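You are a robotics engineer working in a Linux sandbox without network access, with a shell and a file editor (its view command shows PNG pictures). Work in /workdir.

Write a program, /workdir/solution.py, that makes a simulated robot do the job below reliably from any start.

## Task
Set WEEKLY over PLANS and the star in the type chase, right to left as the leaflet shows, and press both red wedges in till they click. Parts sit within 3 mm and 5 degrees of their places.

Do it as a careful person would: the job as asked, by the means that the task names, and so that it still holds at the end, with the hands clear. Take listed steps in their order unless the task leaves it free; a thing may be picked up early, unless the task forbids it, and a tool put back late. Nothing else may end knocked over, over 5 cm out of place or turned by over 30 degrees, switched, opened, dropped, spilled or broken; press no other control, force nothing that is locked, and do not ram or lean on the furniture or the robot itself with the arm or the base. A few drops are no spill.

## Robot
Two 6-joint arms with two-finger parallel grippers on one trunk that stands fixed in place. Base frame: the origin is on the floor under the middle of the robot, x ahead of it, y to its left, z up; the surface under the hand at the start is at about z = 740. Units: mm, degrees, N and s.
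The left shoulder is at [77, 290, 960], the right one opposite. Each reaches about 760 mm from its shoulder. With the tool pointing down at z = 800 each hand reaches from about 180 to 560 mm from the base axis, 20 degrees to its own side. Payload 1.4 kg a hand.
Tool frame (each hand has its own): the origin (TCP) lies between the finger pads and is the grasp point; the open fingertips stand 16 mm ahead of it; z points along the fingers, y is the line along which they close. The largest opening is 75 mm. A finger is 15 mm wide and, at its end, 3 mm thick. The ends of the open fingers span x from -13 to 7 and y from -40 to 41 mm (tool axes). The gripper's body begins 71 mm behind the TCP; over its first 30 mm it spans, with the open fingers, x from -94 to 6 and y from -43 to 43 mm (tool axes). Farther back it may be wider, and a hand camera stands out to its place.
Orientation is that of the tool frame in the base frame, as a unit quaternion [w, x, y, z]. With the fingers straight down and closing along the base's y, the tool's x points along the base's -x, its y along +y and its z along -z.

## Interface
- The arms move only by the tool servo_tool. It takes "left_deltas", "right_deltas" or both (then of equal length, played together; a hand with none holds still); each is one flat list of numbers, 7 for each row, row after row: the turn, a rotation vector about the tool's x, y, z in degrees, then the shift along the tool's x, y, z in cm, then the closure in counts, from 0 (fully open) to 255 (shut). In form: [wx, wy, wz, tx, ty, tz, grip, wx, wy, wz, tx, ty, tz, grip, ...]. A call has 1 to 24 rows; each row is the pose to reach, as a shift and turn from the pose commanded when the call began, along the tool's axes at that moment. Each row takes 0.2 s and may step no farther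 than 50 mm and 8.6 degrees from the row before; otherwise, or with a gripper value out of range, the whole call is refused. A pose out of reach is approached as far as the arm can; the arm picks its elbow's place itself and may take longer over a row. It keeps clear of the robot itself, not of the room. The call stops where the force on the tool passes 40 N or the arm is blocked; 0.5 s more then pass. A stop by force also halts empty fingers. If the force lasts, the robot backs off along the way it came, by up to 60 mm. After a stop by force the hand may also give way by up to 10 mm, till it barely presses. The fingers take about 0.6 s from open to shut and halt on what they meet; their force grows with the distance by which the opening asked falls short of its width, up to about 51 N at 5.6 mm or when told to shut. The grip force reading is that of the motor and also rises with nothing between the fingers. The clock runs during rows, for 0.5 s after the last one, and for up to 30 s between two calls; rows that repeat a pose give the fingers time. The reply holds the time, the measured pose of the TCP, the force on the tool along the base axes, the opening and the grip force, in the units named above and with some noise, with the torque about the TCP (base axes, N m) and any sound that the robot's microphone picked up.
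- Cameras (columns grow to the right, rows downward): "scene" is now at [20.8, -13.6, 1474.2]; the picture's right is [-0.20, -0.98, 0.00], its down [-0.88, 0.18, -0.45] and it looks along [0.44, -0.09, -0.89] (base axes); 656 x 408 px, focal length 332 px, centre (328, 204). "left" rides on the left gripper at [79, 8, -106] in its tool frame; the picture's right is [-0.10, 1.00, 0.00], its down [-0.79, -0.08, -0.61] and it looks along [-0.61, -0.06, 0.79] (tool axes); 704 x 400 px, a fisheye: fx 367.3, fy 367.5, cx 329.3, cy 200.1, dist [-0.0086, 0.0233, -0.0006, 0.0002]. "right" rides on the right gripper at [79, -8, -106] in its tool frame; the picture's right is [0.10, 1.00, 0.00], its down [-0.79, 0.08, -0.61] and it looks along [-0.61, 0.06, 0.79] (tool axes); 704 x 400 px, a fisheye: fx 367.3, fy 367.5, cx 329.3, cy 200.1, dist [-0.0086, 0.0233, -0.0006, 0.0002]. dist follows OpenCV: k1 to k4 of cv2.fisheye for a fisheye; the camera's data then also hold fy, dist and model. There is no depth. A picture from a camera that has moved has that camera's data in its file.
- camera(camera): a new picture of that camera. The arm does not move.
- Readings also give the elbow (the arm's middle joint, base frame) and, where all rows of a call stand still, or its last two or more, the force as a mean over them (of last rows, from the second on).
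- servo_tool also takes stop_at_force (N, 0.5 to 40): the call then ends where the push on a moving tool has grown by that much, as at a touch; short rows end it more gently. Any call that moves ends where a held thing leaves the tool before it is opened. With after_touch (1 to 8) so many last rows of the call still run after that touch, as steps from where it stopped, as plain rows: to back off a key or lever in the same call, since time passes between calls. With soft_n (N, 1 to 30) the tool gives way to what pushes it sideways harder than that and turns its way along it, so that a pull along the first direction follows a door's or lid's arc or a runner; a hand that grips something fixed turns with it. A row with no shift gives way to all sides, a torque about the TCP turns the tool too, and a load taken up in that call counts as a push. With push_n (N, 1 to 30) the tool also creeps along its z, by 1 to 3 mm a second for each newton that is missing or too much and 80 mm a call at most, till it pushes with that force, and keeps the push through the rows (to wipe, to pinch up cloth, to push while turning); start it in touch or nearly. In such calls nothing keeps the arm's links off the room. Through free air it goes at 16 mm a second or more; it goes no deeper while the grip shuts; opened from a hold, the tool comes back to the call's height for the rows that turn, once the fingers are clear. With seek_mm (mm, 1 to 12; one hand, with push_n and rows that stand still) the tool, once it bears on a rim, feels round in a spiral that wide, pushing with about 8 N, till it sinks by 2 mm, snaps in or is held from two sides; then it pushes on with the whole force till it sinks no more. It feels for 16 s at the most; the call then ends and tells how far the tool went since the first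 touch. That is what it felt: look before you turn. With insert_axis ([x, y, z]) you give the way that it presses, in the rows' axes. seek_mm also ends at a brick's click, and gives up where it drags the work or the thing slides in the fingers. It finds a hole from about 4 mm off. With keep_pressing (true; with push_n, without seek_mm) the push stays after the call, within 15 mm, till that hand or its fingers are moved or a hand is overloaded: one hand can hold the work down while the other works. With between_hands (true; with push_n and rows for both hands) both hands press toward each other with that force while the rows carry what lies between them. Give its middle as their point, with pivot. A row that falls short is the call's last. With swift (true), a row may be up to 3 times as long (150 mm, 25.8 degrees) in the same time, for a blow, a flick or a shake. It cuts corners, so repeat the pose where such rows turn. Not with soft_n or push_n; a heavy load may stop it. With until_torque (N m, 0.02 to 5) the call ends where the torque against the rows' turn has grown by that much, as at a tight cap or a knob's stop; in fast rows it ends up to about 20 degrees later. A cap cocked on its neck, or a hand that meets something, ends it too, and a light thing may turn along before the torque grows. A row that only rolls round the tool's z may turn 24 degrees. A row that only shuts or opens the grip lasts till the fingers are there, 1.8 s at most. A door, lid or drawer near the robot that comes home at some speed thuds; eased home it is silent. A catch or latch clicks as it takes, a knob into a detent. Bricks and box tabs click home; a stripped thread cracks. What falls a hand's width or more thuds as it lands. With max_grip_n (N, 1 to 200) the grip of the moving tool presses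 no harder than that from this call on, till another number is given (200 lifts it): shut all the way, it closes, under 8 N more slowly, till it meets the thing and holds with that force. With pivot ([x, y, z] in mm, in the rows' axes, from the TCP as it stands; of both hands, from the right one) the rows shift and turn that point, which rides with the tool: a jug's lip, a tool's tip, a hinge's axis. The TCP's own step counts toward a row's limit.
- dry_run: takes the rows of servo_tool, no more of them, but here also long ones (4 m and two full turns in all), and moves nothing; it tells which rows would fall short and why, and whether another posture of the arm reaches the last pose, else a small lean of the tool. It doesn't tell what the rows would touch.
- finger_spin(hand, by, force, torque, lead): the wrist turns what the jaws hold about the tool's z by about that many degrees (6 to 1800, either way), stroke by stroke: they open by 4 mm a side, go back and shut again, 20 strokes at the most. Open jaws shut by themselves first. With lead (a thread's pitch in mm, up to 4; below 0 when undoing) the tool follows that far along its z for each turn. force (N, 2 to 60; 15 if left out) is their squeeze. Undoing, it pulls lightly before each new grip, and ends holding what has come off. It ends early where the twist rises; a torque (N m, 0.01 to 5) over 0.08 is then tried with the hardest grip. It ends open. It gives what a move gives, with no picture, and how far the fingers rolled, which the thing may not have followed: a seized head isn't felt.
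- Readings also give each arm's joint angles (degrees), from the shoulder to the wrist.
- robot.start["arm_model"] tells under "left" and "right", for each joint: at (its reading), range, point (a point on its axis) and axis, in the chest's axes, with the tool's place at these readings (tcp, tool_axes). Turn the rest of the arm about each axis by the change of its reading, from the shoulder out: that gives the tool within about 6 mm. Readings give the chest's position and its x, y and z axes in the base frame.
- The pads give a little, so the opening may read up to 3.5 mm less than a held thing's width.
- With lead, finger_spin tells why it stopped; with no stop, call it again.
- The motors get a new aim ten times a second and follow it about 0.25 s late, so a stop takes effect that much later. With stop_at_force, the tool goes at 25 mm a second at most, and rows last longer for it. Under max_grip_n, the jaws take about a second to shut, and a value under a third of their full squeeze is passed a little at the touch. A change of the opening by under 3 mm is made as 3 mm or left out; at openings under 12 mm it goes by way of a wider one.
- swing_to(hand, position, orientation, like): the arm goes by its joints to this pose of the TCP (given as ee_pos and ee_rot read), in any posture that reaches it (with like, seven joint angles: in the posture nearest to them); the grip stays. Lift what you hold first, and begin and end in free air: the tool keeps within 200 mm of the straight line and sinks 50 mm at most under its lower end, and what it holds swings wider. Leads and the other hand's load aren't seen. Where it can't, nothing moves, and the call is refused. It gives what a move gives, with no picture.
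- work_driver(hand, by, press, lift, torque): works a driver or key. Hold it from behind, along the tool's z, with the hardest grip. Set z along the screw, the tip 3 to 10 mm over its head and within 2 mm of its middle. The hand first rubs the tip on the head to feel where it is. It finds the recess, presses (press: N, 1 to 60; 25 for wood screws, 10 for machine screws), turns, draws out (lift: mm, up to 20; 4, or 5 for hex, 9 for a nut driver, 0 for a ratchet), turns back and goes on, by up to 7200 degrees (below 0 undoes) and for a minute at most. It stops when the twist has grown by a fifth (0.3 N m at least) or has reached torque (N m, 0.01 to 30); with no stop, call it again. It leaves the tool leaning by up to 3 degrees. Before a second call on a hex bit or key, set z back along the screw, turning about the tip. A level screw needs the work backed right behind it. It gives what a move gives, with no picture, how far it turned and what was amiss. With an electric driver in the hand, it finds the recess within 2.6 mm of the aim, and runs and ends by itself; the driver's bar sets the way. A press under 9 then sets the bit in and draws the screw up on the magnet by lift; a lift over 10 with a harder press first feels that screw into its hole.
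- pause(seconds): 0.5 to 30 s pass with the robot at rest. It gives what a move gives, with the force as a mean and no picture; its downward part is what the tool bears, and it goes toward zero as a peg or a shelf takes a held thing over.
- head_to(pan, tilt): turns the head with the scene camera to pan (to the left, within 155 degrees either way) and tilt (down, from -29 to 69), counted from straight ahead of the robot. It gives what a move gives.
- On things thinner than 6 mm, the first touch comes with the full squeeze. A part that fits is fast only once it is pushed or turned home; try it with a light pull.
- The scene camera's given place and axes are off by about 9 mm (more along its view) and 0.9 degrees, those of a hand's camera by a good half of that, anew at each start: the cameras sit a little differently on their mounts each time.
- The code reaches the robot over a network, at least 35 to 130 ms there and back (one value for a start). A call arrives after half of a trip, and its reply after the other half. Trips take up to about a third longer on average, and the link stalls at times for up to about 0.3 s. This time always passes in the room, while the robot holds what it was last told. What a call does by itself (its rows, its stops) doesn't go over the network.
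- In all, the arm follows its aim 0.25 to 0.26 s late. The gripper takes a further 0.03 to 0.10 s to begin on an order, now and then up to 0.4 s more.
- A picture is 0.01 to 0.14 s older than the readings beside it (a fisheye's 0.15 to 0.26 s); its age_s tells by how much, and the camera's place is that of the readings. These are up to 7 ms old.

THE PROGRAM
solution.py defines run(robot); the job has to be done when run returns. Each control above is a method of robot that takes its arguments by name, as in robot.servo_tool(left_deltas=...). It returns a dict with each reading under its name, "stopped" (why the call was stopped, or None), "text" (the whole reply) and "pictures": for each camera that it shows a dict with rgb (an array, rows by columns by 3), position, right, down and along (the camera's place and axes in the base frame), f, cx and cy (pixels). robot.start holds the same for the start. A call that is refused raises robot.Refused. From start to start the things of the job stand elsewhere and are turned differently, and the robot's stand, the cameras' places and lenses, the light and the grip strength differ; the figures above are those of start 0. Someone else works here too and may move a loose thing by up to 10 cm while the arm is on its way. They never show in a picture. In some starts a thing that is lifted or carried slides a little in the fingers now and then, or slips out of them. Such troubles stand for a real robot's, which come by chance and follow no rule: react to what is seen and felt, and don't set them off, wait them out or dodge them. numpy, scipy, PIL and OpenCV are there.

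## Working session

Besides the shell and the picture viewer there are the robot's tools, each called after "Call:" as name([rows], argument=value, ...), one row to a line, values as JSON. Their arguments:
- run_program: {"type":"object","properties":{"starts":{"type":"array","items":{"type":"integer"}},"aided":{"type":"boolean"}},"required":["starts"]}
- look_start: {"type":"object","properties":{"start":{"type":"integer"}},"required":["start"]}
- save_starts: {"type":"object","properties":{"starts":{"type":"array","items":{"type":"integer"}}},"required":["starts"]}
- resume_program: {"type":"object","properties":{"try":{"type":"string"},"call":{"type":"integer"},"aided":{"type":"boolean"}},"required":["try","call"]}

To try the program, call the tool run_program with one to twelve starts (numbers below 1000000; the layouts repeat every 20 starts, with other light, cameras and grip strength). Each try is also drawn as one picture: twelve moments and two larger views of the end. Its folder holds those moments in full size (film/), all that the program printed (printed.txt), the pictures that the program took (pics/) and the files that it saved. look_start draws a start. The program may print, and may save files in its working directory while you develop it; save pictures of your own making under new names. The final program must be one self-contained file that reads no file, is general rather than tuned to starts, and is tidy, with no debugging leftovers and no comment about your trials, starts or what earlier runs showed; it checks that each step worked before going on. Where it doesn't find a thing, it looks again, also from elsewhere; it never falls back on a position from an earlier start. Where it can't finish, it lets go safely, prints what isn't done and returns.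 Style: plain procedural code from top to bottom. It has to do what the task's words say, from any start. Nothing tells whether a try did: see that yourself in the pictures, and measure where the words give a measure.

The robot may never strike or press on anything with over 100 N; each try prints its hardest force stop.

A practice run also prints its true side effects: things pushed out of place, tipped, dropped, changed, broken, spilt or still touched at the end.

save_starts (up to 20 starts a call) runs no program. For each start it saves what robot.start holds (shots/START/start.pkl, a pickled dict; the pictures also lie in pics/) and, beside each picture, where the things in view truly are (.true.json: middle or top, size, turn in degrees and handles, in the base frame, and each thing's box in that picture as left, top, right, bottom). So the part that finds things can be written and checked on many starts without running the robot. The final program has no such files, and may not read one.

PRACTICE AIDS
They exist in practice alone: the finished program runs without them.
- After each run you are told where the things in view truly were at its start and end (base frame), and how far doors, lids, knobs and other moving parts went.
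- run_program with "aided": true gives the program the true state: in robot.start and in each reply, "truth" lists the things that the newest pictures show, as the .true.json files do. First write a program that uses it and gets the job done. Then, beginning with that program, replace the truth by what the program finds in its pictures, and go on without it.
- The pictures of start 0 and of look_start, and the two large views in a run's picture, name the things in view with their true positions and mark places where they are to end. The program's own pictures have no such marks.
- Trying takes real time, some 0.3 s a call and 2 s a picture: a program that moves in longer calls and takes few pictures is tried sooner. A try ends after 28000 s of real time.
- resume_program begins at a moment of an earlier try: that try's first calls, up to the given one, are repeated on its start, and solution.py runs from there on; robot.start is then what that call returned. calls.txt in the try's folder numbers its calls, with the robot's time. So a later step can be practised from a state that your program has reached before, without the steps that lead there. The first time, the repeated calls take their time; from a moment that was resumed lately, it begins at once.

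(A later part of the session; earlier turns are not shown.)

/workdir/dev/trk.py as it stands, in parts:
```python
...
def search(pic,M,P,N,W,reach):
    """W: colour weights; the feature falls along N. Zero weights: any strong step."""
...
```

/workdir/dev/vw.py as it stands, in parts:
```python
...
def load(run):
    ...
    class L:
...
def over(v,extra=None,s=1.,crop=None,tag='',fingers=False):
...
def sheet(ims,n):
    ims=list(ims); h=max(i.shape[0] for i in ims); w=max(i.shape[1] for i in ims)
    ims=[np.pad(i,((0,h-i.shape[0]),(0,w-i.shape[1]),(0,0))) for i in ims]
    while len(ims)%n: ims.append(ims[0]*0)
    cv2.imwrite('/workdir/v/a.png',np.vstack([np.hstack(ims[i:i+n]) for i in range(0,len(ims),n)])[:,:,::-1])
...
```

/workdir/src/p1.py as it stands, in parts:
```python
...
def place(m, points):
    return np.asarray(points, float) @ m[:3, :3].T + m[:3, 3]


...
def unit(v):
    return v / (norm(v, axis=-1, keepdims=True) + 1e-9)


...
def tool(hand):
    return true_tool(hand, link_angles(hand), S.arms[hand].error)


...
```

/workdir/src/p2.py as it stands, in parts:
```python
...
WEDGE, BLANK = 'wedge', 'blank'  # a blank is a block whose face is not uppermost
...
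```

```bash
cd /workdir; sed -n '/ grip /,$p' runs/017_start28/notes.txt | cut -c1-210
```

```text
 825.7 #424 p2 grip 23.00 [ 0.1 -0.4 -0.3 -3.5  0.3 -2.3]
 825.7 #425 p2    W servo_tool Y[-44.3  26.1  12. ] y0 t0 *[-42.5 -26.4  12. ] y0 t0 w 74.90 23.00
 827.1 #426 p2    W servo_tool Y[-44.3  26.1  12. ] y0 t0 *[-42.5 -26.4  12. ] y0 t0 wedge[-64.9  21.   43. ] y1 t1 w 74.90 23.00
 831.7 #427 p2    W servo_tool Y[-44.3  26.1  12. ] y0 t0 *[-42.5 -26.4  12. ] y0 t0 wedge[-64.9  21.   44. ] y0 t1 w 74.90 23.00
 832.8 #428 p2    W camera Y[-44.3  26.1  12. ] y0 t0 *[-42.5 -26.4  12. ] y0 t0 wedge[-64.9  21.   44. ] y0 t1 w None None
 832.8 #428 p3 inhand 0.52 [-0.  -0.  -0.  -0.3 -0.8 -0.1] 0.52 [-0.  -0.  -0.  -0.3 -0.8 -0.1] T[[-1.6  3.2  0.4 -0.2] tilt 1]
 832.8 #428 p3 chase 0.64 79.47 [-0.1  0.2  0.2  0.7  0.5  1.2] [0.2 0.2 0.2]
 832.8 #429 p3    W servo_tool Y[-46.6  25.8  12. ] y1 t4 *[-42.5 -26.4  12. ] y0 t0 wedge[-59.   32.1  34. ] y0 t6 w 74.90 23.00
 835.0 #430 p3    W servo_tool Y[-47.4  25.3  12. ] y2 t4 *[-42.5 -26.4  12. ] y0 t0 wedge[-60.4  32.3  34. ] y0 t6 w 74.90 23.00
 836.2 #431 p3    W servo_tool Y[-47.9  26.1  12. ] y3 t3 *[-42.5 -26.4  12. ] y0 t0 wedge[-61.2  31.8  34. ] y0 t6 w 74.90 23.00
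 837.3 #432 p3    W servo_tool Y[-49.3  26.4  12. ] y3 t3 *[-43.  -25.6  12. ] y0 t0 wedge[-61.2  31.8  34. ] y0 t6 w 74.90 23.00
 838.5 #432 p3 settle [-2.  -0.4  0.8 -0.1  6.7  7.4] [ 0.   1.   0.  -2.5  0.4 -0.3] [-0.1  0.1 -0.3  0.3  0.1 -0.1] [ 0.   2.1  0.1 -3.5  1.  -0.9]
 838.5 #432 p3 over [ 2.1  0.5 -0.6 -0.5 -6.2 -7.5]
 838.5 #433 p3    W servo_tool Y[-49.3  26.4  11. ] y3 t2 *[-43.  -25.6  12. ] y0 t0 wedge[-62.6  32.1  34. ] y0 t7 w 74.90 23.00
 840.3 #434 p3    W servo_tool Y[-49.3  26.4  12. ] y3 t2 *[-43.  -25.6  12. ] y0 t0 wedge[-63.4  31.6  34. ] y0 t7 w 74.90 23.00
 841.4 #435 p3    W servo_tool Y[-49.9  27.2  12. ] y1 t0 *[-43.  -25.6  12. ] y0 t0 wedge[-61.4  34.   35. ] y0 t6 w 74.90 23.00
 842.2 #436 p3    W servo_tool Y[-49.9  27.2  12. ] y1 t0 *[-43.  -25.6  12. ] y0 t0 wedge[-67.4  26.6  51. ] y0 t0 w 74.90 23.00
 844.4 #437 p3    W camera Y[-49.9  27.2  12. ] y1 t0 *[-43.  -25.6  12. ] y0 t0 wedge[-67.4  26.6  51. ] y0 t0 w None None
 844.4 #437 p4 inhand 0.58 [ 0.  -0.   0.  -0.6 -0.  -0. ] 0.58 [ 0.  -0.   0.  -0.6 -0.  -0. ] T[[-1.   4.1  2.   0.7] tilt 0]
 844.4 #437 p4 chase 0.53 88.18 [-0.1  0.  -0.1  0.5 -0.5 -0.6] [0.2 0.2 0.3]
 844.4 #438 p4    W servo_tool Y[-51.6  26.1  12. ] y1 t6 *[-43.  -25.6  12. ] y0 t0 wedge[-66.9  22.2  34. ] y0 t8 w 74.90 23.00
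 846.6 #439 p4    W servo_tool Y[-54.3  26.7  14. ] y0 t18 *[-43.  -25.6  12. ] y0 t0 wedge[-71.3  21.7  34. ] y0 t8 w 74.90 23.00
 847.7 #440 p4    W servo_tool Y[-52.9  26.4  14. ] y0 t21 *[-43.  -25.6  12. ] y0 t0 wedge[-71.3  21.7  34. ] y0 t8 w 74.90 23.00
 848.9 #441 p4    W servo_tool Y[-52.9  26.4  14. ] y0 t22 *[-43.  -25.6  12. ] y0 t0 wedge[-70.5  22.2  33. ] y0 t8 w 74.90 23.00
 850.1 #441 p4 settle [ 0.8  1.8 -1.   8.4 -5.4  3.7] [0.  0.  1.5 0.  0.8 0.4] [-0.  -0.2  0.4 -0.5  0.   0.2] [0.  0.2 1.7 0.4 1.5 0.9]
 850.1 #441 p4 over [-1.1 -1.9  0.9 -8.8  5.2 -3.9]
 850.1 #442 p4    W servo_tool Y[-44.9  26.9  11. ] y54 t90 *[-43.  -25.6  12. ] y0 t0 wedge[-66.   26.3  14. ] y0 t9 w 74.90 23.00
 851.8 #442 p4 dip [ 8.6  0.4 -0.2 -1.9 -0.8  1.8] [0.4, 0.1, 2.3]
 851.8 #443 p4    W servo_tool Y[-44.9  26.9  11. ] y46 t89 *[-43.  -25.6  12. ] y0 t0 wedge[-66.   26.3  12. ] y0 t1 w 74.90 23.00
 855.2 #443 p4 home [ 0.1  0.8 -0.1 -2.6 -0.2  0.3] 1.57 [3.2, 2.6, 5.0]
 855.2 #444 p4    W servo_tool Y[-45.7  26.3  11. ] y22 t89 *[-43.  -25.6  12. ] y0 t0 wedge[-66.   26.3  12. ] y0 t1 w 74.90 23.00
 859.2 #444 p4 wiggled [ 0.5  0.6 -0.  -2.2  0.6 -0.6] 2.44 [-3.5, -4.1, 4.4]
 859.2 #445 p4    W servo_tool Y[-45.7  26.3  11. ] y22 t89 *[-43.  -25.6  12. ] y0 t0 wedge[-66.   26.3  12. ] y0 t1 w 74.90 23.00
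 860.4 #446 p4    W servo_tool Y[-51.6  26.1  11. ] y-171 t90 *[-43.  -25.6  12. ] y0 t0 wedge[-65.7  27.7  38. ] y0 t1 w 74.90 23.00
 861.9 #447 p4    W servo_tool Y[-51.6  26.1  11. ] y-171 t90 *[-43.  -25.6  12. ] y0 t0 wedge[-64.   25.2  45. ] y0 t1 w 74.90 23.00
 863.7 #448 p4    W camera Y[-51.6  26.1  11. ] y-171 t90 *[-43.  -25.6  12. ] y0 t0 wedge[-64.   25.2  45. ] y0 t1 w None None
 863.7 #448 p5 inhand 0.51 [-0.  -0.  -0.   0.3 -0.  -0.1] 0.51 [-0.  -0.  -0.   0.3 -0.  -0.1] T[[-1.   5.4  1.  -0.3] tilt 1]
 863.7 #448 p5 chase 0.63 86.10 [-0.   0.1  0.  -1.3  0.8  0.6] [0.2 0.2 0.2]
 863.7 #449 p5    W servo_tool Y[-52.9  26.4  10. ] y154 t91 *[-43.  -25.6  12. ] y0 t0 wedge[-58.7  33.4  32. ] y1 t6 w 74.90 23.00
 865.9 #450 p5    W servo_tool Y[-52.9  26.4  10. ] y148 t91 *[-43.  -25.6  12. ] y0 t0 wedge[-60.1  33.7  32. ] y1 t6 w 74.90 23.00
 867.0 #451 p5    W servo_tool Y[-53.8  25.9  11. ] y152 t91 *[-43.  -25.6  12. ] y0 t0 wedge[-60.9  33.2  32. ] y1 t6 w 74.90 23.00
 868.2 #452 p5    W servo_tool Y[-53.8  25.9  11. ] y155 t91 *[-43.  -25.6  12. ] y0 t0 wedge[-60.4  32.3  32. ] y0 t6 w 74.90 23.00
 869.4 #452 p5 settle [-2.2 -0.6  1.5 -1.5  7.1  6.1] [ 0.   0.8  0.  -2.5  0.  -1. ] [ 0.1  0.  -0.  -0.  -0.1 -0.3] [-0.1  2.1 -0.  -3.1  0.4 -1.4]
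 869.4 #452 p5 over [ 2.2  0.5 -1.3  1.6 -6.3 -6.4]
 869.4 #453 p5    W servo_tool Y[-53.8  25.9  10. ] y141 t91 *[-43.  -25.6  12. ] y0 t0 wedge[-61.7  32.6  32. ] y0 t6 w 74.90 23.00
 871.1 #454 p5    W servo_tool Y[-55.2  26.2  11. ] y136 t91 *[-43.  -25.6  12. ] y0 t0 wedge[-62.6  32.1  32. ] y0 t6 w 74.90 23.00
 872.3 #455 p5    W servo_tool Y[-55.2  26.2  11. ] y-105 t90 *[-43.  -25.6  12. ] y0 t0 wedge[-60.9  33.2  36. ] y0 t6 w 74.90 23.00
 873.2 #456 p5    W servo_tool Y[-55.2  26.2  11. ] y-105 t90 *[-43.  -25.6  12. ] y0 t0 w 74.90 23.00
 875.5 #457 p5    W servo_tool Y[-55.2  26.2  11. ] y-105 t90 *[-43.  -25.6  12. ] y0 t0 w 74.90 23.00
 877.5 #458 p5    W servo_tool Y[-55.2  26.2  11. ] y-105 t90 *[-43.  -25.6  12. ] y0 t0 w 74.90 23.00
 879.3 #458 p5 put [ 0.2  0.1 -0.4 -0.7  1.7 -7. ]
 879.3 #459 p5    W servo_tool Y[-55.2  26.2  11. ] y-105 t90 *[-43.  -25.6  12. ] y0 t0 w 74.90 23.00
 880.4 #460 p5    W servo_tool Y[-55.2  26.2  11. ] y-105 t90 *[-43.  -25.6  12. ] y0 t0 w 74.90 40.90
 881.8 #461 p5    W servo_tool Y[-55.2  26.2  11. ] y-105 t90 *[-43.  -25.6  12. ] y0 t0 w 74.90 40.90
 884.4 #462 p5    W camera Y[-55.2  26.2  11. ] y-105 t90 *[-43.  -25.6  12. ] y0 t0 w None None
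 884.4 #463 p6    W servo_tool Y[-55.2  26.2  11. ] y-105 t90 *[-43.  -25.6  12. ] y0 t0 w 74.90 40.90
 885.9 #464 p6    W servo_tool Y[-55.2  26.2  11. ] y-105 t90 *[-43.  -25.6  12. ] y0 t0 w 74.90 40.90
 889.1 #465 p6    W servo_tool Y[-55.2  26.2  11. ] y-105 t90 *[-43.  -25.6  12. ] y0 t0 w 74.90 40.90
 892.5 #466 p6    W servo_tool Y[-55.2  26.2  11. ] y-105 t90 *[-43.  -25.6  12. ] y0 t0 w 74.90 40.90
 895.8 #467 p6    W camera Y[-55.2  26.2  11. ] y-105 t90 *[-43.  -25.6  12. ] y0 t0 w None None
 895.8 #467 p7 inspect wedge left [(0.62, [0, 0, 1], -2, 0.0), (0.62, [0, 0, 1], -2, 0.0), (0.52, [0, 0, 1], 74, 0.0), (0.52, [0, 0, 1], 74, 0.0)]
 895.8 #467 p7 ===== wedge left 4.73 [  0.5  -0.  178.9 423.9 291.3 755.3] lean 29.65 None
 895.8 #468 p7    W servo_tool Y[-55.2  26.2  11. ] y-105 t90 *[-43.  -25.6  12. ] y0 t0 w 47.90 40.90
 899.4 #469 p7    W camera Y[-55.2  26.2  11. ] y-105 t90 *[-43.  -25.6  12. ] y0 t0 w None None
 899.4 #469 p8 sight 0.54 [-0.3 -0.5  0.7 -0.7 -0.3 -0.1] T[[178.4   0.7  -0.4   0.7] tilt 0]
 899.4 #470 p8    W servo_tool Y[-55.2  26.2  11. ] y-105 t90 *[-43.  -25.6  12. ] y0 t0 w 37.00 40.90
 901.2 #471 p8    W servo_tool Y[-55.2  26.2  11. ] y-105 t90 *[-43.  -25.6  12. ] y0 t0 w 37.00 40.90
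 902.4 #472 p8    W servo_tool Y[-55.2  26.2  11. ] y-105 t90 *[-43.  -25.6  12. ] y0 t0 w 37.00 40.90
 904.0 #472 p8 down [ 0.2  0.5 -0.2  1.4  0.   0. ]
 904.0 #473 p8    W servo_tool Y[-55.2  26.2  11. ] y-105 t90 *[-43.  -25.6  12. ] y0 t0 w 23.00 40.90
 905.3 #473 p8 grip 23.00 [ 0.1  0.3 -0.2  1.2 -0.2  0.3]
 905.3 #474 p8    W servo_tool Y[-55.2  26.2  11. ] y-105 t90 *[-43.  -25.6  12. ] y0 t0 w 23.00 40.90
 906.9 #475 p8    W servo_tool Y[-55.2  26.2  11. ] y-105 t90 *[-43.  -25.6  12. ] y0 t0 wedge[-73.2  26.4  53. ] y-179 t2 w 23.00 40.90
 911.5 #476 p8    W servo_tool Y[-55.2  26.2  11. ] y-105 t90 *[-43.  -25.6  12. ] y0 t0 wedge[-73.2  26.4  53. ] y-179 t2 w 23.00 40.90
 912.2 #477 p8    W camera Y[-55.2  26.2  11. ] y-105 t90 *[-43.  -25.6  12. ] y0 t0 wedge[-73.2  26.4  53. ] y-179 t2 w None None
 912.2 #477 p9 inhand 0.28 [ 0.  -0.   0.   0.6  0.7 -0.1] 0.52 [ 0.  -0.1  0.  -1.3  0.7 -1.5] T[[179.8   4.4   1.4  -1.6] tilt 2]
 912.2 #477 p9 chase 0.54 88.27 [-0.   0.   0.   0.6  0.7  0.2] [0.2 0.2 0.3]
 912.2 #478 p9    W servo_tool Y[-61.  26.  11.] y-152 t91 *[-43.  -25.6  12. ] y0 t0 wedge[-68.5  24.7  33. ] y-179 t9 w 23.00 40.90
 914.5 #479 p9    W servo_tool Y[-61.5  26.8  11. ] y-145 t90 *[-43.  -25.6  12. ] y0 t0 wedge[-69.   25.5  34. ] y-179 t10 w 23.00 40.90
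 915.6 #480 p9    W servo_tool Y[-61.5  26.8  11. ] y-147 t90 *[-43.  -25.6  12. ] y0 t0 wedge[-69.   25.5  34. ] y-179 t10 w 23.00 40.90
 916.8 #481 p9    W servo_tool Y[-61.5  26.8  11. ] y-143 t90 *[-43.  -25.6  12. ] y0 t0 wedge[-69.6  26.4  34. ] y-179 t10 w 23.00 40.90
 918.0 #481 p9 settle [-0.2  0.8  0.   7.  -2.3  2.8] [ 0.   0.   0.9  0.  -1.2  0. ] [ 0.   0.  -0.   0.  -0.3  0.1] [-0.   0.   1.5  0.  -1.6  0. ]
 918.0 #481 p9 over [ 0.4 -0.7 -0.1 -6.7  1.8 -2.8]
 918.0 #482 p9    W servo_tool Y[-62.4  26.3  10. ] y-142 t91 *[-43.  -25.6  12. ] y0 t0 wedge[-71.8  26.1  33. ] y-179 t10 w 23.00 40.90
 919.7 #483 p9    W servo_tool Y[-63.8  26.6  11. ] y-146 t91 *[-43.  -25.6  12. ] y0 t0 wedge[-71.8  26.1  34. ] y-179 t10 w 23.00 40.90
 920.9 #484 p9    W servo_tool Y[-62.9  27.1  11. ] y-129 t90 *[-43.  -25.6  12. ] y0 t0 wedge[-71.8  26.1  40. ] y-179 t10 w 23.00 40.90
 921.9 #485 p9    W servo_tool Y[-62.9  27.1  11. ] y-129 t90 *[-43.  -25.6  12. ] y0 t0 wedge[-69.6  26.4  54. ] y-179 t1 w 23.00 40.90
 923.8 #486 p9    W camera Y[-62.9  27.1  11. ] y-129 t90 *[-43.  -25.6  12. ] y0 t0 wedge[-69.6  26.4  54. ] y-179 t1 w None None
 923.8 #486 p10 inhand 0.51 [ 0.  -0.1 -0.  -0.2 -0.  -0.1] 0.51 [ 0.  -0.1 -0.  -0.2 -0.  -0.1] T[[179.6   5.6   0.2   0.1] tilt 1]
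 923.8 #486 p10 chase 0.54 88.41 [ 0.   0.   0.   0.3 -0.2 -0.1] [0.2 0.2 0.2]
 923.8 #487 p10    W servo_tool Y[-63.8  26.6  11. ] y134 t90 *[-43.  -25.6  12. ] y0 t0 wedge[-64.   25.2  34. ] y-180 t8 w 23.00 40.90
 926.0 #488 p10    W servo_tool Y[-63.8  26.6  11. ] y117 t90 *[-43.  -25.6  12. ] y0 t0 wedge[-65.4  25.5  33. ] y-180 t9 w 23.00 40.90
 927.2 #489 p10    W servo_tool Y[-63.8  26.6  11. ] y119 t90 *[-43.  -25.6  12. ] y0 t0 wedge[-66.3  24.9  33. ] y-180 t9 w 23.00 40.90
 928.4 #490 p10    W servo_tool Y[-63.8  26.6  11. ] y97 t90 *[-43.  -25.6  12. ] y0 t0 wedge[-66.8  25.8  33. ] y-180 t9 w 23.00 40.90
 929.5 #490 p10 settle [0.1 0.5 0.2 3.8 0.5 3.1] [0.  0.  0.6 0.  0.  0. ] [-0.1 -0.3  0.5 -0.5  0.2 -0. ] [ 0.   0.2  0.7  0.1  0.2 -0.1]
 929.5 #490 p10 over [-0.2 -0.8 -0.2 -4.4 -0.7 -3.5]
 929.5 #491 p10    W servo_tool Y[-63.8  26.6  11. ] y94 t90 *[-43.  -25.6  12. ] y0 t0 wedge[-66.8  25.8  33. ] y-180 t9 w 23.00 40.90
 931.3 #492 p10    W servo_tool Y[-63.8  26.6  11. ] y92 t90 *[-43.  -25.6  12. ] y0 t0 wedge[-67.7  25.2  34. ] y-180 t9 w 23.00 40.90
 932.4 #493 p10    W servo_tool Y[-63.8  26.6  11. ] y-171 t90 *[-43.  -25.6  12. ] y0 t0 wedge[-71.   26.7  51. ] y-180 t9 w 23.00 40.90
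 933.4 #494 p10    W servo_tool Y[-63.8  26.6  11. ] y-171 t90 *[-43.  -25.6  12. ] y0 t0 wedge[-64.3  27.4  42. ] y-180 t0 w 23.00 40.90
 935.4 #495 p10    W camera Y[-63.8  26.6  11. ] y-171 t90 *[-43.  -25.6  12. ] y0 t0 wedge[-64.8  28.2  42. ] y-180 t0 w None None
 935.4 #495 p11 inhand 0.54 [ 0.1 -0.   0.  -0.1  0.  -0. ] 0.54 [ 0.1 -0.   0.  -0.1  0.  -0. ] T[[178.9   5.8   2.1  -0.9] tilt 0]
 935.4 #495 p11 chase 0.63 92.46 [ 0.1  0.1  0.  -0.6 -1.1  0.6] [0.2 0.1 0.2]
 935.4 #496 p11    W servo_tool Y[-63.8  26.6  10. ] y-112 t90 *[-43.  -25.6  12. ] y0 t0 wedge[-59.9  24.3  33. ] y-179 t9 w 23.00 40.90
 937.6 #497 p11    W servo_tool Y[-63.8  26.6  11. ] y-103 t90 *[-43.  -25.6  12. ] y0 t0 wedge[-60.4  25.1  33. ] y-179 t9 w 23.00 40.90
 938.7 #498 p11    W servo_tool Y[-63.8  26.6  11. ] y-103 t90 *[-43.  -25.6  12. ] y0 t0 wedge[-61.  26.  33.] y-179 t9 w 23.00 40.90
 939.9 #499 p11    W servo_tool Y[-63.8  26.6  11. ] y-97 t90 *[-43.  -25.6  12. ] y0 t0 wedge[-61.8  25.4  33. ] y-179 t9 w 23.00 40.90
 941.1 #499 p11 settle [ 0.  -0.6  0.1 -0.9 -0.9  5.7] [ 0.   0.   1.4 -2.6 -0.4  0. ] [ 0.2 -0.1  0.2 -0.3 -0.2 -0.1] [-0.1  0.3  1.8 -3.  -0.8  0.1]
 941.1 #499 p11 over [ 0.2  0.4 -0.2  0.   2.  -5.6]
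 941.1 #500 p11    W servo_tool Y[-63.8  26.6  11. ] y-79 t90 *[-43.  -25.6  12. ] y0 t0 wedge[-62.4  26.3  33. ] y-179 t9 w 23.00 40.90
 942.8 #501 p11    W servo_tool Y[-63.8  26.6  11. ] y-69 t90 *[-43.  -25.6  12. ] y0 t0 wedge[-62.4  26.3  33. ] y-179 t9 w 23.00 40.90
 944.0 #502 p11    W servo_tool Y[-62.9  27.1  11. ] y168 t90 *[-43.  -25.6  12. ] y0 t0 wedge[-59.6  25.7  35. ] y-179 t9 w 23.00 40.90
 945.0 #503 p11    W servo_tool Y[-62.9  27.1  11. ] y168 t90 *[-43.  -25.6  12. ] y0 t0 wedge[-58.2  25.4  39. ] y-179 t9 w 23.00 40.90
 945.8 #504 p11    W servo_tool Y[-62.9  27.1  11. ] y-180 t90 *[-43.  -25.6  12. ] y0 t0 w 23.00 40.90
 948.0 #505 p11    W servo_tool Y[-62.9  27.1  11. ] y-180 t90 *[-43.  -25.6  12. ] y0 t0 w 23.00 40.90
 949.8 #506 p11    W servo_tool Y[-62.9  27.1  11. ] y-180 t90 *[-43.  -25.6  12. ] y0 t0 w 23.00 40.90
 951.5 #506 p11 put [-0.1  0.4 -0.1 -1.3 -0.7 -3.7]
 951.5 #507 p11    W servo_tool Y[-62.9  27.1  11. ] y-180 t90 *[-43.  -25.6  12. ] y0 t0 w 23.00 40.90
 952.7 #508 p11    W servo_tool Y[-62.9  27.1  11. ] y-180 t90 *[-43.  -25.6  12. ] y0 t0 w 40.90 40.90
 954.1 #509 p11    W servo_tool Y[-62.9  27.1  11. ] y-180 t90 *[-43.  -25.6  12. ] y0 t0 w 40.90 40.90
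 956.6 #510 p11    W camera Y[-62.9  27.1  11. ] y-180 t90 *[-43.  -25.6  12. ] y0 t0 w None None
 956.6 #511 p12    W servo_tool Y[-62.9  27.1  11. ] y-180 t90 *[-43.  -25.6  12. ] y0 t0 w 40.90 40.90
 958.1 #512 p12    W servo_tool Y[-62.9  27.1  11. ] y-180 t90 *[-43.  -25.6  12. ] y0 t0 w 40.90 40.90
 962.7 #513 p12    W servo_tool Y[-62.9  27.1  11. ] y-180 t90 *[-43.  -25.6  12. ] y0 t0 w 40.90 40.90
 965.9 #514 p12    W servo_tool Y[-62.9  27.1  11. ] y-180 t90 *[-43.  -25.6  12. ] y0 t0 w 40.90 74.90
 970.5 #515 p12    W servo_tool Y[-62.9  27.1  11. ] y-180 t90 *[-43.  -25.6  12. ] y0 t0 w 40.90 74.90
 971.9 #516 p12    W camera Y[-62.9  27.1  11. ] y-180 t90 *[-43.  -25.6  12. ] y0 t0 w None None
 971.9 #516 p13 inspect wedge right [(0.77, [0, 0, 1], -133, 0.0), (0.77, [0, 0, 1], -133, 0.0), (0.72, [0, 0, 1], -109, 0.0), (0.72, [0, 0, 1], -109, 0.0)]
 971.9 #516 p13 ===== wedge right 2.53 [  -0.2   -0.4  148.1  561.4 -146.8  752.4] lean 12.07 None
 971.9 #517 p13    W servo_tool Y[-62.9  27.1  11. ] y-180 t90 *[-43.  -25.6  12. ] y0 t0 w 40.90 47.90
 976.1 #518 p13    W camera Y[-62.9  27.1  11. ] y-180 t90 *[-43.  -25.6  12. ] y0 t0 w None None
 976.1 #518 p14 sight 0.74 [-0.3  0.1  0.3  1.3 -0.7  1.5] T[[-1.4  2.3  3.2 -2.9] tilt 0]
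< truncated lines 133-762 >
...[-42.5 -26.4  12. ] y0 t0 w 40.90 23.00
1651.2 #969 p73    W servo_tool Y[-63.2  25.7  11. ] y-94 t90 *[-42.5 -26.4  12. ] y0 t0 w 40.90 40.90
1652.6 #970 p73    W servo_tool Y[-63.2  25.7  11. ] y-94 t90 *[-42.5 -26.4  12. ] y0 t0 w 40.90 40.90
1655.0 #971 p73    W camera Y[-63.2  25.7  11. ] y-94 t90 *[-42.5 -26.4  12. ] y0 t0 w None None
1655.0 #972 p74    W servo_tool Y[-63.2  25.7  11. ] y-94 t90 *[-42.5 -26.4  12. ] y0 t0 w 40.90 74.90
1658.8 #973 p74    W camera Y[-63.2  25.7  11. ] y-94 t90 *[-42.5 -26.4  12. ] y0 t0 w None None
1658.8 #973 p75 inspect wedge right [(0.72, [0, 0, 1], -107, 0.0), (0.72, [0, 0, 1], -107, 0.0), (0.66, [0, 0, 1], -91, 0.0), (0.66, [0, 0, 1], -91, 0.0)]
1658.8 #973 p75 ===== wedge right 2.00 [  -0.    -0.2  148.4  438.7 -121.9  752.3] lean 5.97 None
1658.8 #974 p75    W servo_tool Y[-63.2  25.7  11. ] y-94 t90 *[-42.5 -26.4  12. ] y0 t0 w 40.90 47.90
1663.2 #975 p75    W camera Y[-63.2  25.7  11. ] y-94 t90 *[-42.5 -26.4  12. ] y0 t0 w None None
1663.2 #975 p76 sight 0.70 [-0.3 -0.1  0.   2.1 -0.6  0.9] T[[178.6   2.5   0.1  -2.3] tilt 0]
1663.2 #976 p76    W servo_tool Y[-63.2  25.7  11. ] y-94 t90 *[-42.5 -26.4  12. ] y0 t0 w 40.90 37.00
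1665.1 #977 p76    W servo_tool Y[-63.2  25.7  11. ] y-94 t90 *[-42.5 -26.4  12. ] y0 t0 w 40.90 37.00
1666.3 #978 p76    W servo_tool Y[-63.2  25.7  11. ] y-94 t90 *[-42.5 -26.4  12. ] y0 t0 w 40.90 37.00
1668.0 #979 p76    W servo_tool Y[-63.2  25.7  11. ] y-94 t90 *[-42.5 -26.4  12. ] y0 t0 w 40.90 37.00
1669.2 #979 p76 down [ 0.  -0.2 -0.2 -0.1  0.6 -1.4]
1669.2 #980 p76    W servo_tool Y[-63.2  25.7  11. ] y-94 t90 *[-42.5 -26.4  12. ] y0 t0 w 40.90 23.00
1670.6 #980 p76 grip 23.00 [ 0.2 -0.2 -0.2 -0.1  0.2 -1.3]
1670.6 #981 p76    W servo_tool Y[-63.2  25.7  11. ] y-94 t90 *[-42.5 -26.4  12. ] y0 t0 w 40.90 23.00
1672.1 #982 p76    W servo_tool Y[-63.2  25.7  11. ] y-94 t90 *[-42.5 -26.4  12. ] y0 t0 wedge[-68.8  23.3  49. ] y-179 t1 w 40.90 23.00
1675.1 #983 p76    W camera Y[-63.2  25.7  11. ] y-94 t90 *[-42.5 -26.4  12. ] y0 t0 wedge[-68.8  23.3  49. ] y-179 t1 w None None
1675.1 #983 p77 inhand 0.47 [ 0.  -0.  -0.   0.1 -0.7 -0.1] 0.47 [ 0.  -0.  -0.   0.1 -0.7 -0.1] T[[179.7   2.3   1.   -3.1] tilt 1]
1675.1 #983 p77 chase 0.70 91.48 [-0.1  0.  -0.  -0.7 -0.8 -0.3] [0.2 0.2 0.3]
1675.1 #984 p77    W servo_tool Y[-63.2  25.7  10. ] y143 t91 *[-42.5 -26.4  12. ] y0 t0 wedge[-64.   28.8  33. ] y-179 t8 w 40.90 23.00
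1677.3 #985 p77    W servo_tool Y[-63.2  25.7  11. ] y154 t91 *[-42.5 -26.4  12. ] y0 t0 wedge[-64.   28.8  33. ] y-179 t8 w 40.90 23.00
1678.5 #986 p77    W servo_tool Y[-64.   25.2  11. ] y149 t91 *[-42.5 -26.4  12. ] y0 t0 wedge[-64.   28.8  33. ] y-179 t8 w 40.90 23.00
1679.6 #987 p77    W servo_tool Y[-64.   25.2  11. ] y151 t91 *[-42.5 -26.4  12. ] y0 t0 wedge[-64.8  28.2  33. ] y-179 t8 w 40.90 23.00
1680.8 #987 p77 settle [-1.3 -1.2 -0.  -2.2  4.8  9. ] [ 0.   1.1  0.  -2.3  0.4  0. ] [ 0.1  0.  -0.1  0.1 -0.1  0. ] [-0.1  2.3 -0.1 -3.   1.2 -0.4]
1680.8 #987 p77 over [ 1.3  1.1 -0.1  2.1 -4.2 -9.1]
1680.8 #988 p77    W servo_tool Y[-64.   25.2  10. ] y126 t91 *[-42.5 -26.4  12. ] y0 t0 wedge[-64.8  28.2  33. ] y-179 t9 w 40.90 23.00
1682.6 #989 p77    W servo_tool Y[-64.   25.2  11. ] y143 t91 *[-42.5 -26.4  12. ] y0 t0 wedge[-64.8  28.2  33. ] y-179 t9 w 40.90 23.00
1683.7 #990 p77    W servo_tool Y[-63.2  25.7  11. ] y-86 t90 *[-42.5 -26.4  12. ] y0 t0 wedge[-64.   28.8  38. ] y-179 t8 w 40.90 23.00
1684.5 #991 p77    W servo_tool Y[-63.2  25.7  11. ] y-86 t90 *[-42.5 -26.4  12. ] y0 t0 wedge[-73.2  26.4  49. ] y-180 t1 w 40.90 23.00
1686.8 #992 p77    W camera Y[-63.2  25.7  11. ] y-86 t90 *[-42.5 -26.4  12. ] y0 t0 wedge[-73.2  26.4  49. ] y-180 t1 w None None
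1686.8 #992 p78 inhand 0.30 [ 0.  -0.1 -0.  -0.4  0.  -0. ] 0.30 [ 0.  -0.1 -0.  -0.4  0.  -0. ] T[[179.1   2.2   2.6  -2.5] tilt 1]
1686.8 #992 p78 chase 0.60 89.34 [-0.  -0.1  0.1  0.6  0.1 -0.3] [0.2 0.2 0.3]
1686.8 #993 p78    W servo_tool Y[-62.7  24.9  10. ] y148 t91 *[-42.5 -26.4  12. ] y0 t0 wedge[-63.2  29.3  33. ] y-179 t8 w 40.90 23.00
1689.0 #994 p78    W servo_tool Y[-63.2  25.7  11. ] y152 t91 *[-42.5 -26.4  12. ] y0 t0 wedge[-63.2  29.3  33. ] y-179 t8 w 40.90 23.00
1690.2 #995 p78    W servo_tool Y[-63.2  25.7  11. ] y152 t91 *[-42.5 -26.4  12. ] y0 t0 wedge[-63.2  29.3  33. ] y-179 t8 w 40.90 23.00
1691.4 #996 p78    W servo_tool Y[-63.2  25.7  11. ] y150 t91 *[-42.5 -26.4  12. ] y0 t0 wedge[-64.   28.8  33. ] y-179 t8 w 40.90 23.00
1692.5 #996 p78 settle [-1.5 -1.2  0.1 -2.7  4.7  9.2] [ 0.   1.1  0.  -2.4  0.2  0. ] [ 0.  -0.1  0.2 -0.3  0.  -0. ] [-0.1  2.5 -0.3 -2.8  0.9  0.1]
1692.5 #996 p78 over [ 1.3  1.1 -0.1  2.5 -4.2 -9.3]
1692.5 #997 p78    W servo_tool Y[-63.2  25.7  10. ] y124 t91 *[-42.5 -26.4  12. ] y0 t0 wedge[-64.   28.8  33. ] y-179 t8 w 40.90 23.00
1694.3 #998 p78    W servo_tool Y[-63.2  25.7  11. ] y146 t91 *[-42.5 -26.4  12. ] y0 t0 wedge[-64.   28.8  33. ] y-179 t8 w 40.90 23.00
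1695.5 #999 p78    W servo_tool Y[-63.2  25.7  11. ] y-104 t90 *[-42.5 -26.4  12. ] y0 t0 wedge[-64.3  27.4  39. ] y-179 t8 w 40.90 23.00
1696.2 #1000 p78    W servo_tool Y[-63.2  25.7  11. ] y-104 t90 *[-42.5 -26.4  12. ] y0 t0 wedge[-72.6  25.6  49. ] y-180 t1 w 40.90 23.00
1698.6 #1001 p78    W camera Y[-63.2  25.7  11. ] y-104 t90 *[-42.5 -26.4  12. ] y0 t0 wedge[-72.6  25.6  49. ] y-180 t1 w None None
1698.6 #1001 p79 inhand 0.34 [-0.  -0.   0.  -0.1 -0.  -0. ] 0.34 [-0.  -0.   0.  -0.1 -0.  -0. ] T[[179.    1.6   2.   -2.5] tilt 1]
1698.6 #1001 p79 chase 0.55 80.56 [ 0.   0.  -0.   0.5 -0.   0.1] [0.2 0.2 0.3]
1698.6 #1002 p79    W servo_tool Y[-62.7  24.9  10. ] y136 t91 *[-42.5 -26.4  12. ] y0 t0 wedge[-61.8  29.   33. ] y-179 t8 w 40.90 23.00
1700.8 #1003 p79    W servo_tool Y[-63.2  25.7  10. ] y136 t91 *[-42.5 -26.4  12. ] y0 t0 wedge[-61.8  29.   33. ] y-179 t8 w 40.90 23.00
1701.9 #1004 p79    W servo_tool Y[-63.2  25.7  11. ] y146 t91 *[-42.5 -26.4  12. ] y0 t0 wedge[-62.6  28.5  33. ] y-179 t8 w 40.90 23.00
1703.1 #1005 p79    W servo_tool Y[-63.2  25.7  11. ] y146 t91 *[-42.5 -26.4  12. ] y0 t0 wedge[-62.6  28.5  33. ] y-179 t8 w 40.90 23.00
1704.3 #1005 p79 settle [-1.5 -1.2  0.1 -3.3  4.8  8.9] [ 0.   1.1  0.  -2.4  0.   0. ] [-0.1 -0.1  0.1 -0.2  0.1  0. ] [ 0.   2.4 -0.2 -2.9  0.1  0. ]
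1704.3 #1005 p79 over [ 1.3  1.1 -0.1  2.5 -4.5 -9.1]
1704.3 #1006 p79    W servo_tool Y[-63.2  25.7  10. ] y118 t90 *[-42.5 -26.4  12. ] y0 t0 wedge[-62.6  28.5  33. ] y-179 t8 w 40.90 23.00
1706.0 #1007 p79    W servo_tool Y[-64.   25.2  11. ] y143 t91 *[-42.5 -26.4  12. ] y0 t0 wedge[-63.5  27.9  33. ] y-179 t8 w 40.90 23.00
1707.2 #1008 p79    W servo_tool Y[-63.2  25.7  11. ] y-147 t90 *[-42.5 -26.4  12. ] y0 t0 wedge[-62.6  28.5  38. ] y-179 t8 w 40.90 23.00
1708.0 #1009 p79    W servo_tool Y[-63.2  25.7  11. ] y-147 t90 *[-42.5 -26.4  12. ] y0 t0 w 40.90 23.00
1712.6 #1010 p79    W servo_tool Y[-63.2  25.7  11. ] y-147 t90 *[-42.5 -26.4  12. ] y0 t0 w 40.90 23.00
1716.6 #1011 p79    W servo_tool Y[-63.2  25.7  11. ] y-147 t90 *[-42.5 -26.4  12. ] y0 t0 w 40.90 23.00
1718.6 #1012 p79    W servo_tool Y[-63.2  25.7  11. ] y-147 t90 *[-42.5 -26.4  12. ] y0 t0 w 40.90 23.00
1720.3 #1012 p79 put [ 0.6 -0.1  0.3  0.5 -2.1 -7.1]
1720.3 #1013 p79    W servo_tool Y[-63.2  25.7  11. ] y-147 t90 *[-42.5 -26.4  12. ] y0 t0 w 40.90 23.00
1721.5 #1014 p79    W servo_tool Y[-63.2  25.7  11. ] y-147 t90 *[-42.5 -26.4  12. ] y0 t0 w 40.90 40.90
1722.8 #1015 p79    W servo_tool Y[-63.2  25.7  11. ] y-147 t90 *[-42.5 -26.4  12. ] y0 t0 w 40.90 40.90
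1725.4 #1016 p79    W camera Y[-63.2  25.7  11. ] y-147 t90 *[-42.5 -26.4  12. ] y0 t0 w None None
1725.4 #1017 p80    W servo_tool Y[-63.2  25.7  11. ] y-147 t90 *[-42.5 -26.4  12. ] y0 t0 w 40.90 74.90
1730.2 #1018 p80    W servo_tool Y[-63.2  25.7  11. ] y-147 t90 *[-42.5 -26.4  12. ] y0 t0 w 40.90 74.90
1731.7 #1019 p80    W camera Y[-63.2  25.7  11. ] y-147 t90 *[-42.5 -26.4  12. ] y0 t0 w None None
1731.7 #1019 p81 inspect wedge right [(0.81, [0, 0, 1], -112, 0.0), (0.81, [0, 0, 1], -112, 0.0), (0.77, [0, 0, 1], -117, 0.0), (0.77, [0, 0, 1], -117, 0.0)]
1731.7 #1019 p81 ===== wedge right 2.71 [  -0.    -0.3  149.1  567.7 -150.8  752.6] lean 11.97 None
1731.7 #1020 p81    W servo_tool Y[-63.2  25.7  11. ] y-147 t90 *[-42.5 -26.4  12. ] y0 t0 w 40.90 47.90
1735.7 #1021 p81    W camera Y[-63.2  25.7  11. ] y-147 t90 *[-42.5 -26.4  12. ] y0 t0 w None None
1735.7 #1021 p82 sight 0.73 [ 0.   0.2 -0.7  0.9 -1.7  1.7] T[[-0.4  3.6  3.5 -3.3] tilt 0]
1735.7 #1022 p82    W servo_tool Y[-63.2  25.7  11. ] y-147 t90 *[-42.5 -26.4  12. ] y0 t0 w 40.90 37.00
1737.7 #1023 p82    W servo_tool Y[-63.2  25.7  11. ] y-147 t90 *[-42.5 -26.4  12. ] y0 t0 w 40.90 37.00
1739.5 #1024 p82    W servo_tool Y[-63.2  25.7  11. ] y-147 t90 *[-42.5 -26.4  12. ] y0 t0 w 40.90 37.00
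1740.6 #1025 p82    W servo_tool Y[-63.2  25.7  11. ] y-147 t90 *[-42.5 -26.4  12. ] y0 t0 w 40.90 37.00
1741.8 #1025 p82 down [-0.  -0.1  0.1  1.1 -0.1 -0.8]
1741.8 #1026 p82    W servo_tool Y[-63.2  25.7  11. ] y-147 t90 *[-42.5 -26.4  12. ] y0 t0 w 40.90 23.00
1743.2 #1026 p82 grip 23.00 [-0.  -0.1  0.1  1.1  0.1 -0.7]
1743.2 #1027 p82    W servo_tool Y[-63.2  25.7  11. ] y-147 t90 *[-42.5 -26.4  12. ] y0 t0 w 40.90 23.00
1744.7 #1028 p82    W servo_tool Y[-63.2  25.7  11. ] y-147 t90 *[-42.5 -26.4  12. ] y0 t0 wedge[-69.   25.5  40. ] y0 t1 w 40.90 23.00
1746.9 #1029 p82    W camera Y[-63.2  25.7  11. ] y-147 t90 *[-42.5 -26.4  12. ] y0 t0 wedge[-69.   25.5  40. ] y0 t1 w None None
1746.9 #1029 p83 inhand 0.27 [-0.   0.1 -0.   2.4 -0.1 -0.1] 0.27 [-0.   0.1 -0.   2.4 -0.1 -0.1] T[[-1.2  2.4  0.8 -4.2] tilt 1]
1746.9 #1029 p83 chase 0.65 84.40 [ 0.   0.   0.1 -0.2  0.4  0.7] [0.2 0.1 0.2]
1746.9 #1030 p83    W servo_tool Y[-64.   25.2  10. ] y131 t91 *[-42.5 -26.4  12. ] y0 t0 wedge[-62.6  32.1  32. ] y1 t6 w 40.90 23.00
1749.0 #1031 p83    W servo_tool Y[-63.2  25.7  11. ] y147 t91 *[-41.6 -25.8  12. ] y0 t0 wedge[-62.6  32.1  32. ] y1 t6 w 40.90 23.00
1750.2 #1032 p83    W servo_tool Y[-63.2  25.7  11. ] y153 t91 *[-41.6 -25.8  12. ] y0 t0 wedge[-62.   31.3  32. ] y1 t6 w 40.90 23.00
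1751.4 #1033 p83    W servo_tool Y[-63.2  25.7  11. ] y153 t91 *[-41.6 -25.8  12. ] y0 t0 wedge[-62.9  30.7  32. ] y1 t6 w 40.90 23.00
1752.5 #1033 p83 settle [-2.  -1.4  0.4 -3.5  7.4  9. ] [ 0.   1.1  0.  -3.   0.  -0.3] [-0.1  0.1 -0.3  0.1 -0.1 -0.1] [ 0.   2.2  0.1 -3.8  0.4 -1. ]
1752.5 #1033 p83 over [ 2.   1.3 -0.3  1.8 -7.  -9.1]
1752.5 #1034 p83    W servo_tool Y[-63.2  25.7  10. ] y116 t90 *[-41.6 -25.8  12. ] y0 t0 wedge[-62.9  30.7  32. ] y1 t7 w 40.90 23.00
1754.3 #1035 p83    W servo_tool Y[-63.2  25.7  11. ] y125 t90 *[-41.6 -25.8  12. ] y0 t0 wedge[-62.9  30.7  32. ] y1 t7 w 40.90 23.00
1755.5 #1036 p83    W servo_tool Y[-62.4  26.3  11. ] y121 t90 *[-41.6 -25.8  12. ] y0 t0 wedge[-61.7  32.6  36. ] y1 t6 w 40.90 23.00
1756.3 #1037 p83    W servo_tool Y[-62.4  26.3  11. ] y121 t90 *[-41.6 -25.8  12. ] y0 t0 wedge[-72.3  26.9  49. ] y0 t1 w 40.90 23.00
1758.5 #1038 p83    W camera Y[-62.4  26.3  11. ] y121 t90 *[-41.6 -25.8  12. ] y0 t0 wedge[-72.3  26.9  49. ] y0 t1 w None None
1758.5 #1038 p84 inhand 0.40 [ 0.  -0.  -0.  -1.2 -0.1  0. ] 0.40 [ 0.  -0.  -0.  -1.2 -0.1  0. ] T[[-1.1  0.8  1.7 -3.1] tilt 1]
1758.5 #1038 p84 chase 0.58 86.70 [-0.  -0.  -0.  -0.2 -0.1 -0.8] [0.2 0.2 0.3]
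1758.5 #1039 p84    W servo_tool Y[-62.4  26.3  11. ] y-98 t90 *[-41.6 -25.8  12. ] y0 t0 wedge[-68.8  23.3  33. ] y0 t8 w 40.90 23.00
1760.7 #1040 p84    W servo_tool Y[-62.4  26.3  11. ] y-106 t90 *[-41.6 -25.8  12. ] y0 t0 wedge[-68.8  23.3  33. ] y0 t8 w 40.90 23.00
1761.8 #1041 p84    W servo_tool Y[-62.4  26.3  11. ] y-102 t90 *[-41.6 -25.8  12. ] y0 t0 wedge[-68.8  23.3  33. ] y0 t8 w 40.90 23.00
1763.0 #1042 p84    W servo_tool Y[-62.4  26.3  11. ] y-96 t90 *[-41.6 -25.8  12. ] y0 t0 wedge[-68.8  23.3  33. ] y0 t8 w 40.90 23.00
1764.2 #1042 p84 settle [ 1.8  0.5 -0.4  3.1 -4.   8.8] [ 0.   1.1  0.   0.5 -0.5  0. ] [-0.1 -0.   0.  -0.   0.   0.1] [ 0.1  2.4 -0.1  1.2 -1.2 -0.1]
1764.2 #1042 p84 over [-1.8 -0.4  0.4 -3.6  3.3 -8.9]
1764.2 #1043 p84    W servo_tool Y[-63.2  25.7  11. ] y-97 t90 *[-41.6 -25.8  12. ] y0 t0 wedge[-69.1  21.9  33. ] y0 t8 w 40.90 23.00
1766.0 #1044 p84    W servo_tool Y[-63.2  25.7  11. ] y104 t90 *[-41.6 -25.8  12. ] y0 t0 wedge[-70.2  20.   34. ] y0 t7 w 40.90 23.00
1767.2 #1045 p84    W servo_tool Y[-63.2  25.7  11. ] y104 t90 *[-41.6 -25.8  12. ] y0 t0 wedge[-72.2  17.5  47. ] y0 t7 w 40.90 23.00
1768.0 #1046 p84    W servo_tool Y[-63.2  25.7  11. ] y104 t90 *[-41.6 -25.8  12. ] y0 t0 wedge[-67.7  25.2  40. ] y1 t1 w 40.90 23.00
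1770.3 #1047 p84    W camera Y[-63.2  25.7  11. ] y104 t90 *[-41.6 -25.8  12. ] y0 t0 wedge[-67.7  25.2  40. ] y1 t1 w None None
1770.3 #1047 p85 inhand 0.31 [-0.   0.1  0.   1.1  0.1 -0.1] 0.31 [-0.   0.1  0.   1.1  0.1 -0.1] T[[-0.4  2.5  0.9 -4.2] tilt 1]
1770.3 #1047 p85 chase 0.66 84.69 [ 0.   0.  -0.  -0.5  0.2  0.7] [0.2 0.2 0.2]
1770.3 #1048 p85    W servo_tool Y[-63.2  25.7  10. ] y132 t91 *[-41.6 -25.8  12. ] y0 t0 wedge[-62.6  32.1  32. ] y1 t6 w 40.90 23.00
1772.5 #1049 p85    W servo_tool Y[-63.2  25.7  10. ] y132 t91 *[-41.6 -25.8  12. ] y0 t0 wedge[-62.6  32.1  32. ] y1 t6 w 40.90 23.00
1773.7 #1050 p85    W servo_tool Y[-63.2  25.7  10. ] y139 t91 *[-41.6 -25.8  12. ] y0 t0 wedge[-63.4  31.6  32. ] y0 t6 w 40.90 23.00
1774.8 #1051 p85    W servo_tool Y[-63.2  25.7  11. ] y143 t91 *[-41.6 -25.8  12. ] y0 t0 wedge[-63.4  31.6  32. ] y0 t6 w 40.90 23.00
1776.0 #1051 p85 settle [-2.2 -1.2  0.4 -3.3  7.1  8.7] [ 0.   1.1  0.  -2.9  0.  -0.3] [-0.   0.1 -0.2  0.2 -0.  -0.1] [-0.   2.2 -0.  -3.7  0.4 -0.8]
1776.0 #1051 p85 over [ 2.3  1.2 -0.3  2.9 -6.7 -9.2]
1776.0 #1052 p85    W servo_tool Y[-63.2  25.7  10. ] y117 t90 *[-41.6 -25.8  12. ] y0 t0 wedge[-63.4  31.6  32. ] y0 t6 w 40.90 23.00
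1777.8 #1053 p85    W servo_tool Y[-63.2  25.7  11. ] y128 t90 *[-41.6 -25.8  12. ] y0 t0 wedge[-63.4  31.6  32. ] y0 t6 w 40.90 23.00
1778.9 #1054 p85    W servo_tool Y[-63.2  25.7  11. ] y-116 t90 *[-41.6 -25.8  12. ] y0 t0 wedge[-63.4  31.6  37. ] y0 t6 w 40.90 23.00
1779.8 #1055 p85    W servo_tool Y[-63.2  25.7  11. ] y-116 t90 *[-41.6 -25.8  12. ] y0 t0 w 40.90 23.00
1782.4 #1056 p85    W servo_tool Y[-63.2  25.7  11. ] y-116 t90 *[-41.6 -25.8  12. ] y0 t0 w 40.90 23.00
1784.4 #1057 p85    W servo_tool Y[-63.2  25.7  11. ] y-116 t90 *[-41.6 -25.8  12. ] y0 t0 w 40.90 23.00
1786.1 #1057 p85 put [-0.8  0.1  0.1 -1.6  4.2 -7.1]
1786.1 #1058 p85    W servo_tool Y[-63.2  25.7  11. ] y-116 t90 *[-41.6 -25.8  12. ] y0 t0 w 40.90 23.00
1787.3 #1059 p85    W servo_tool Y[-63.2  25.7  11. ] y-116 t90 *[-41.6 -25.8  12. ] y0 t0 w 40.90 40.90
1788.7 #1060 p85    W servo_tool Y[-63.2  25.7  11. ] y-116 t90 *[-41.6 -25.8  12. ] y0 t0 w 40.90 40.90
1791.2 #1061 p85    W camera Y[-63.2  25.7  11. ] y-116 t90 *[-41.6 -25.8  12. ] y0 t0 w None None
```

```bash
cd /workdir/dev; export OMP_NUM_THREADS=1; cat > t9.py <<'E'
from vw import *
import re
V=load('017_start28'); L=open('/workdir/runs/017_start28/notes.txt').read().split('\n')
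ims=[]
for k,l in enumerate(L):
    if ' inhand ' in l:
        p=int(l.split()[2][1:]); v=V[p]; ex=dict(getattr(v,'extra',[]))
        t=re.search(r'wedge\[(.*?)\]',L[k-1])
        if 'chase' in ex and t:
            rel=(inv(ex['chase'])@ex[WEDGE])[:3,3]+[0,0,10]; tr=np.array(t.group(1).split(),float)
            sight=unit(place(inv(ex['chase']),v.camera[:3,3])-rel)
            print(p,v.hand[0],'lean %.0f'%np.degrees(np.arccos(-v.tool[2,2])),'true-est',(tr-rel).round(1),'sight',sight.round(1),l.split('inhand')[1].split('T[')[0][-40:])
            if p in (3,5,9,10): ims.append(over(v,s=2.2,crop=(200,50,480,260),tag=p,fingers=True))
sheet(ims,2)
E
python3 t9.py | head -24
```

```text
3 r lean 24 true-est [ 0.5 -0.6  1.1] sight [0.8 0.  0.6] 1] 0.52 [-0.  -0.  -0.  -0.3 -0.8 -0.1] 
4 r lean 24 true-est [1.6 0.7 1.3] sight [0.8 0.  0.5]  ] 0.58 [ 0.  -0.   0.  -0.6 -0.  -0. ] 
5 r lean 25 true-est [0.8 0.6 1. ] sight [0.8 0.  0.5] 1] 0.51 [-0.  -0.  -0.   0.3 -0.  -0.1] 
9 l lean 31 true-est [2.  0.7 1.3] sight [ 0.9 -0.1  0.4] 1] 0.52 [ 0.  -0.1  0.  -1.3  0.7 -1.5] 
10 l lean 30 true-est [2.4 0.2 1.4] sight [ 0.9 -0.1  0.4] 1] 0.51 [ 0.  -0.1 -0.  -0.2 -0.  -0.1] 
11 l lean 29 true-est [1.8 1.  1.3] sight [ 0.9 -0.1  0.4]  ] 0.54 [ 0.1 -0.   0.  -0.1  0.  -0. ] 
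15 r lean 12 true-est [-2.   0.2 -2.8] sight [0.7 0.  0.7]  ] 0.40 [-0.   0.  -0.   0.3 -0.3 -0. ] 
16 r lean 12 true-est [-2.5  0.3 -2.4] sight [0.7 0.  0.7]  ] 0.40 [ 0.  -0.   0.  -0.5 -0.1 -0. ] 
17 r lean 12 true-est [-3.6  0.6 -3. ] sight [0.7 0.  0.7] 1] 0.38 [-0.   0.1 -0.   1.3 -0.4 -0.1] 
21 r lean 0 true-est [-2.4  0.6 -2.1] sight [0.6 0.  0.8]  ] 0.37 [ 0.  -0.1 -0.   0.4 -0.6  0. ] 
22 r lean 1 true-est [-1.7  0.7 -2.6] sight [0.6 0.  0.8] 1] 0.32 [ 0.   0.   0.  -0.3 -0.1 -0.1] 
23 r lean 1 true-est [-1.2  0.1 -2.5] sight [0.6 0.  0.8]  ] 0.45 [ 0.  -0.1 -0.   0.2 -0.  -0. ] 
27 r lean 12 true-est [-1.9 -0.1 -2.1] sight [0.7 0.  0.7]  ] 0.34 [ 0.   0.  -0.  -0.3 -0.5 -0. ] 
28 r lean 12 true-est [-0.9  0.2 -1.7] sight [0.7 0.  0.7]  ] 0.42 [-0.  -0.  -0.  -0.7 -0.1 -0. ] 
29 r lean 12 true-est [-1.8 -0.  -1.9] sight [0.7 0.  0.7]  ] 0.40 [ 0.  -0.  -0.   0.3  0.1 -0. ] 
34 r lean 1 true-est [-1.8 -0.3 -2.1] sight [0.6 0.  0.8]  ] 0.51 [-0.   0.1  0.   0.3 -0.8 -0. ] 
35 r lean 0 true-est [-1.3  0.4 -2.1] sight [0.6 0.  0.8]  ] 0.46 [-0.  -0.1 -0.   0.3 -0.1  0. ] 
36 r lean 0 true-est [-1.6  0.5 -1.7] sight [0.6 0.  0.8]  ] 0.44 [-0.  -0.1  0.   0.   0.  -0. ] 
40 r lean 12 true-est [-1.9 -0.7 -2.2] sight [0.7 0.  0.7]  ] 0.25 [ 0.  -0.  -0.   0.5 -0.6 -0. ] 
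41 r lean 12 true-est [-1.5 -0.5 -2.5] sight [0.7 0.  0.7]  ] 0.38 [ 0.  -0.  -0.   0.5 -0.3 -0. ] 
42 r lean 12 true-est [-1.5 -0.6 -2.1] sight [0.7 0.  0.7]  ] 0.24 [ 0.   0.  -0.   1.1 -0.1 -0. ] 
46 r lean 1 true-est [-1.3 -0.1 -2.4] sight [0.6 0.  0.8]  ] 0.47 [ 0.   0.1 -0.  -1.2 -0.7 -0. ] 
47 r lean 0 true-est [-2.6 -0.1 -2.6] sight [0.6 0.  0.8]  ] 0.33 [ 0.  -0.1 -0.   0.8  0.2 -0. ] 
48 r lean 0 true-est [-2.1  0.2 -2.2] sight [0.6 0.  0.8]  ] 0.27 [ 0.  -0.   0.  -0.4 -0.2 -0. ] 
```

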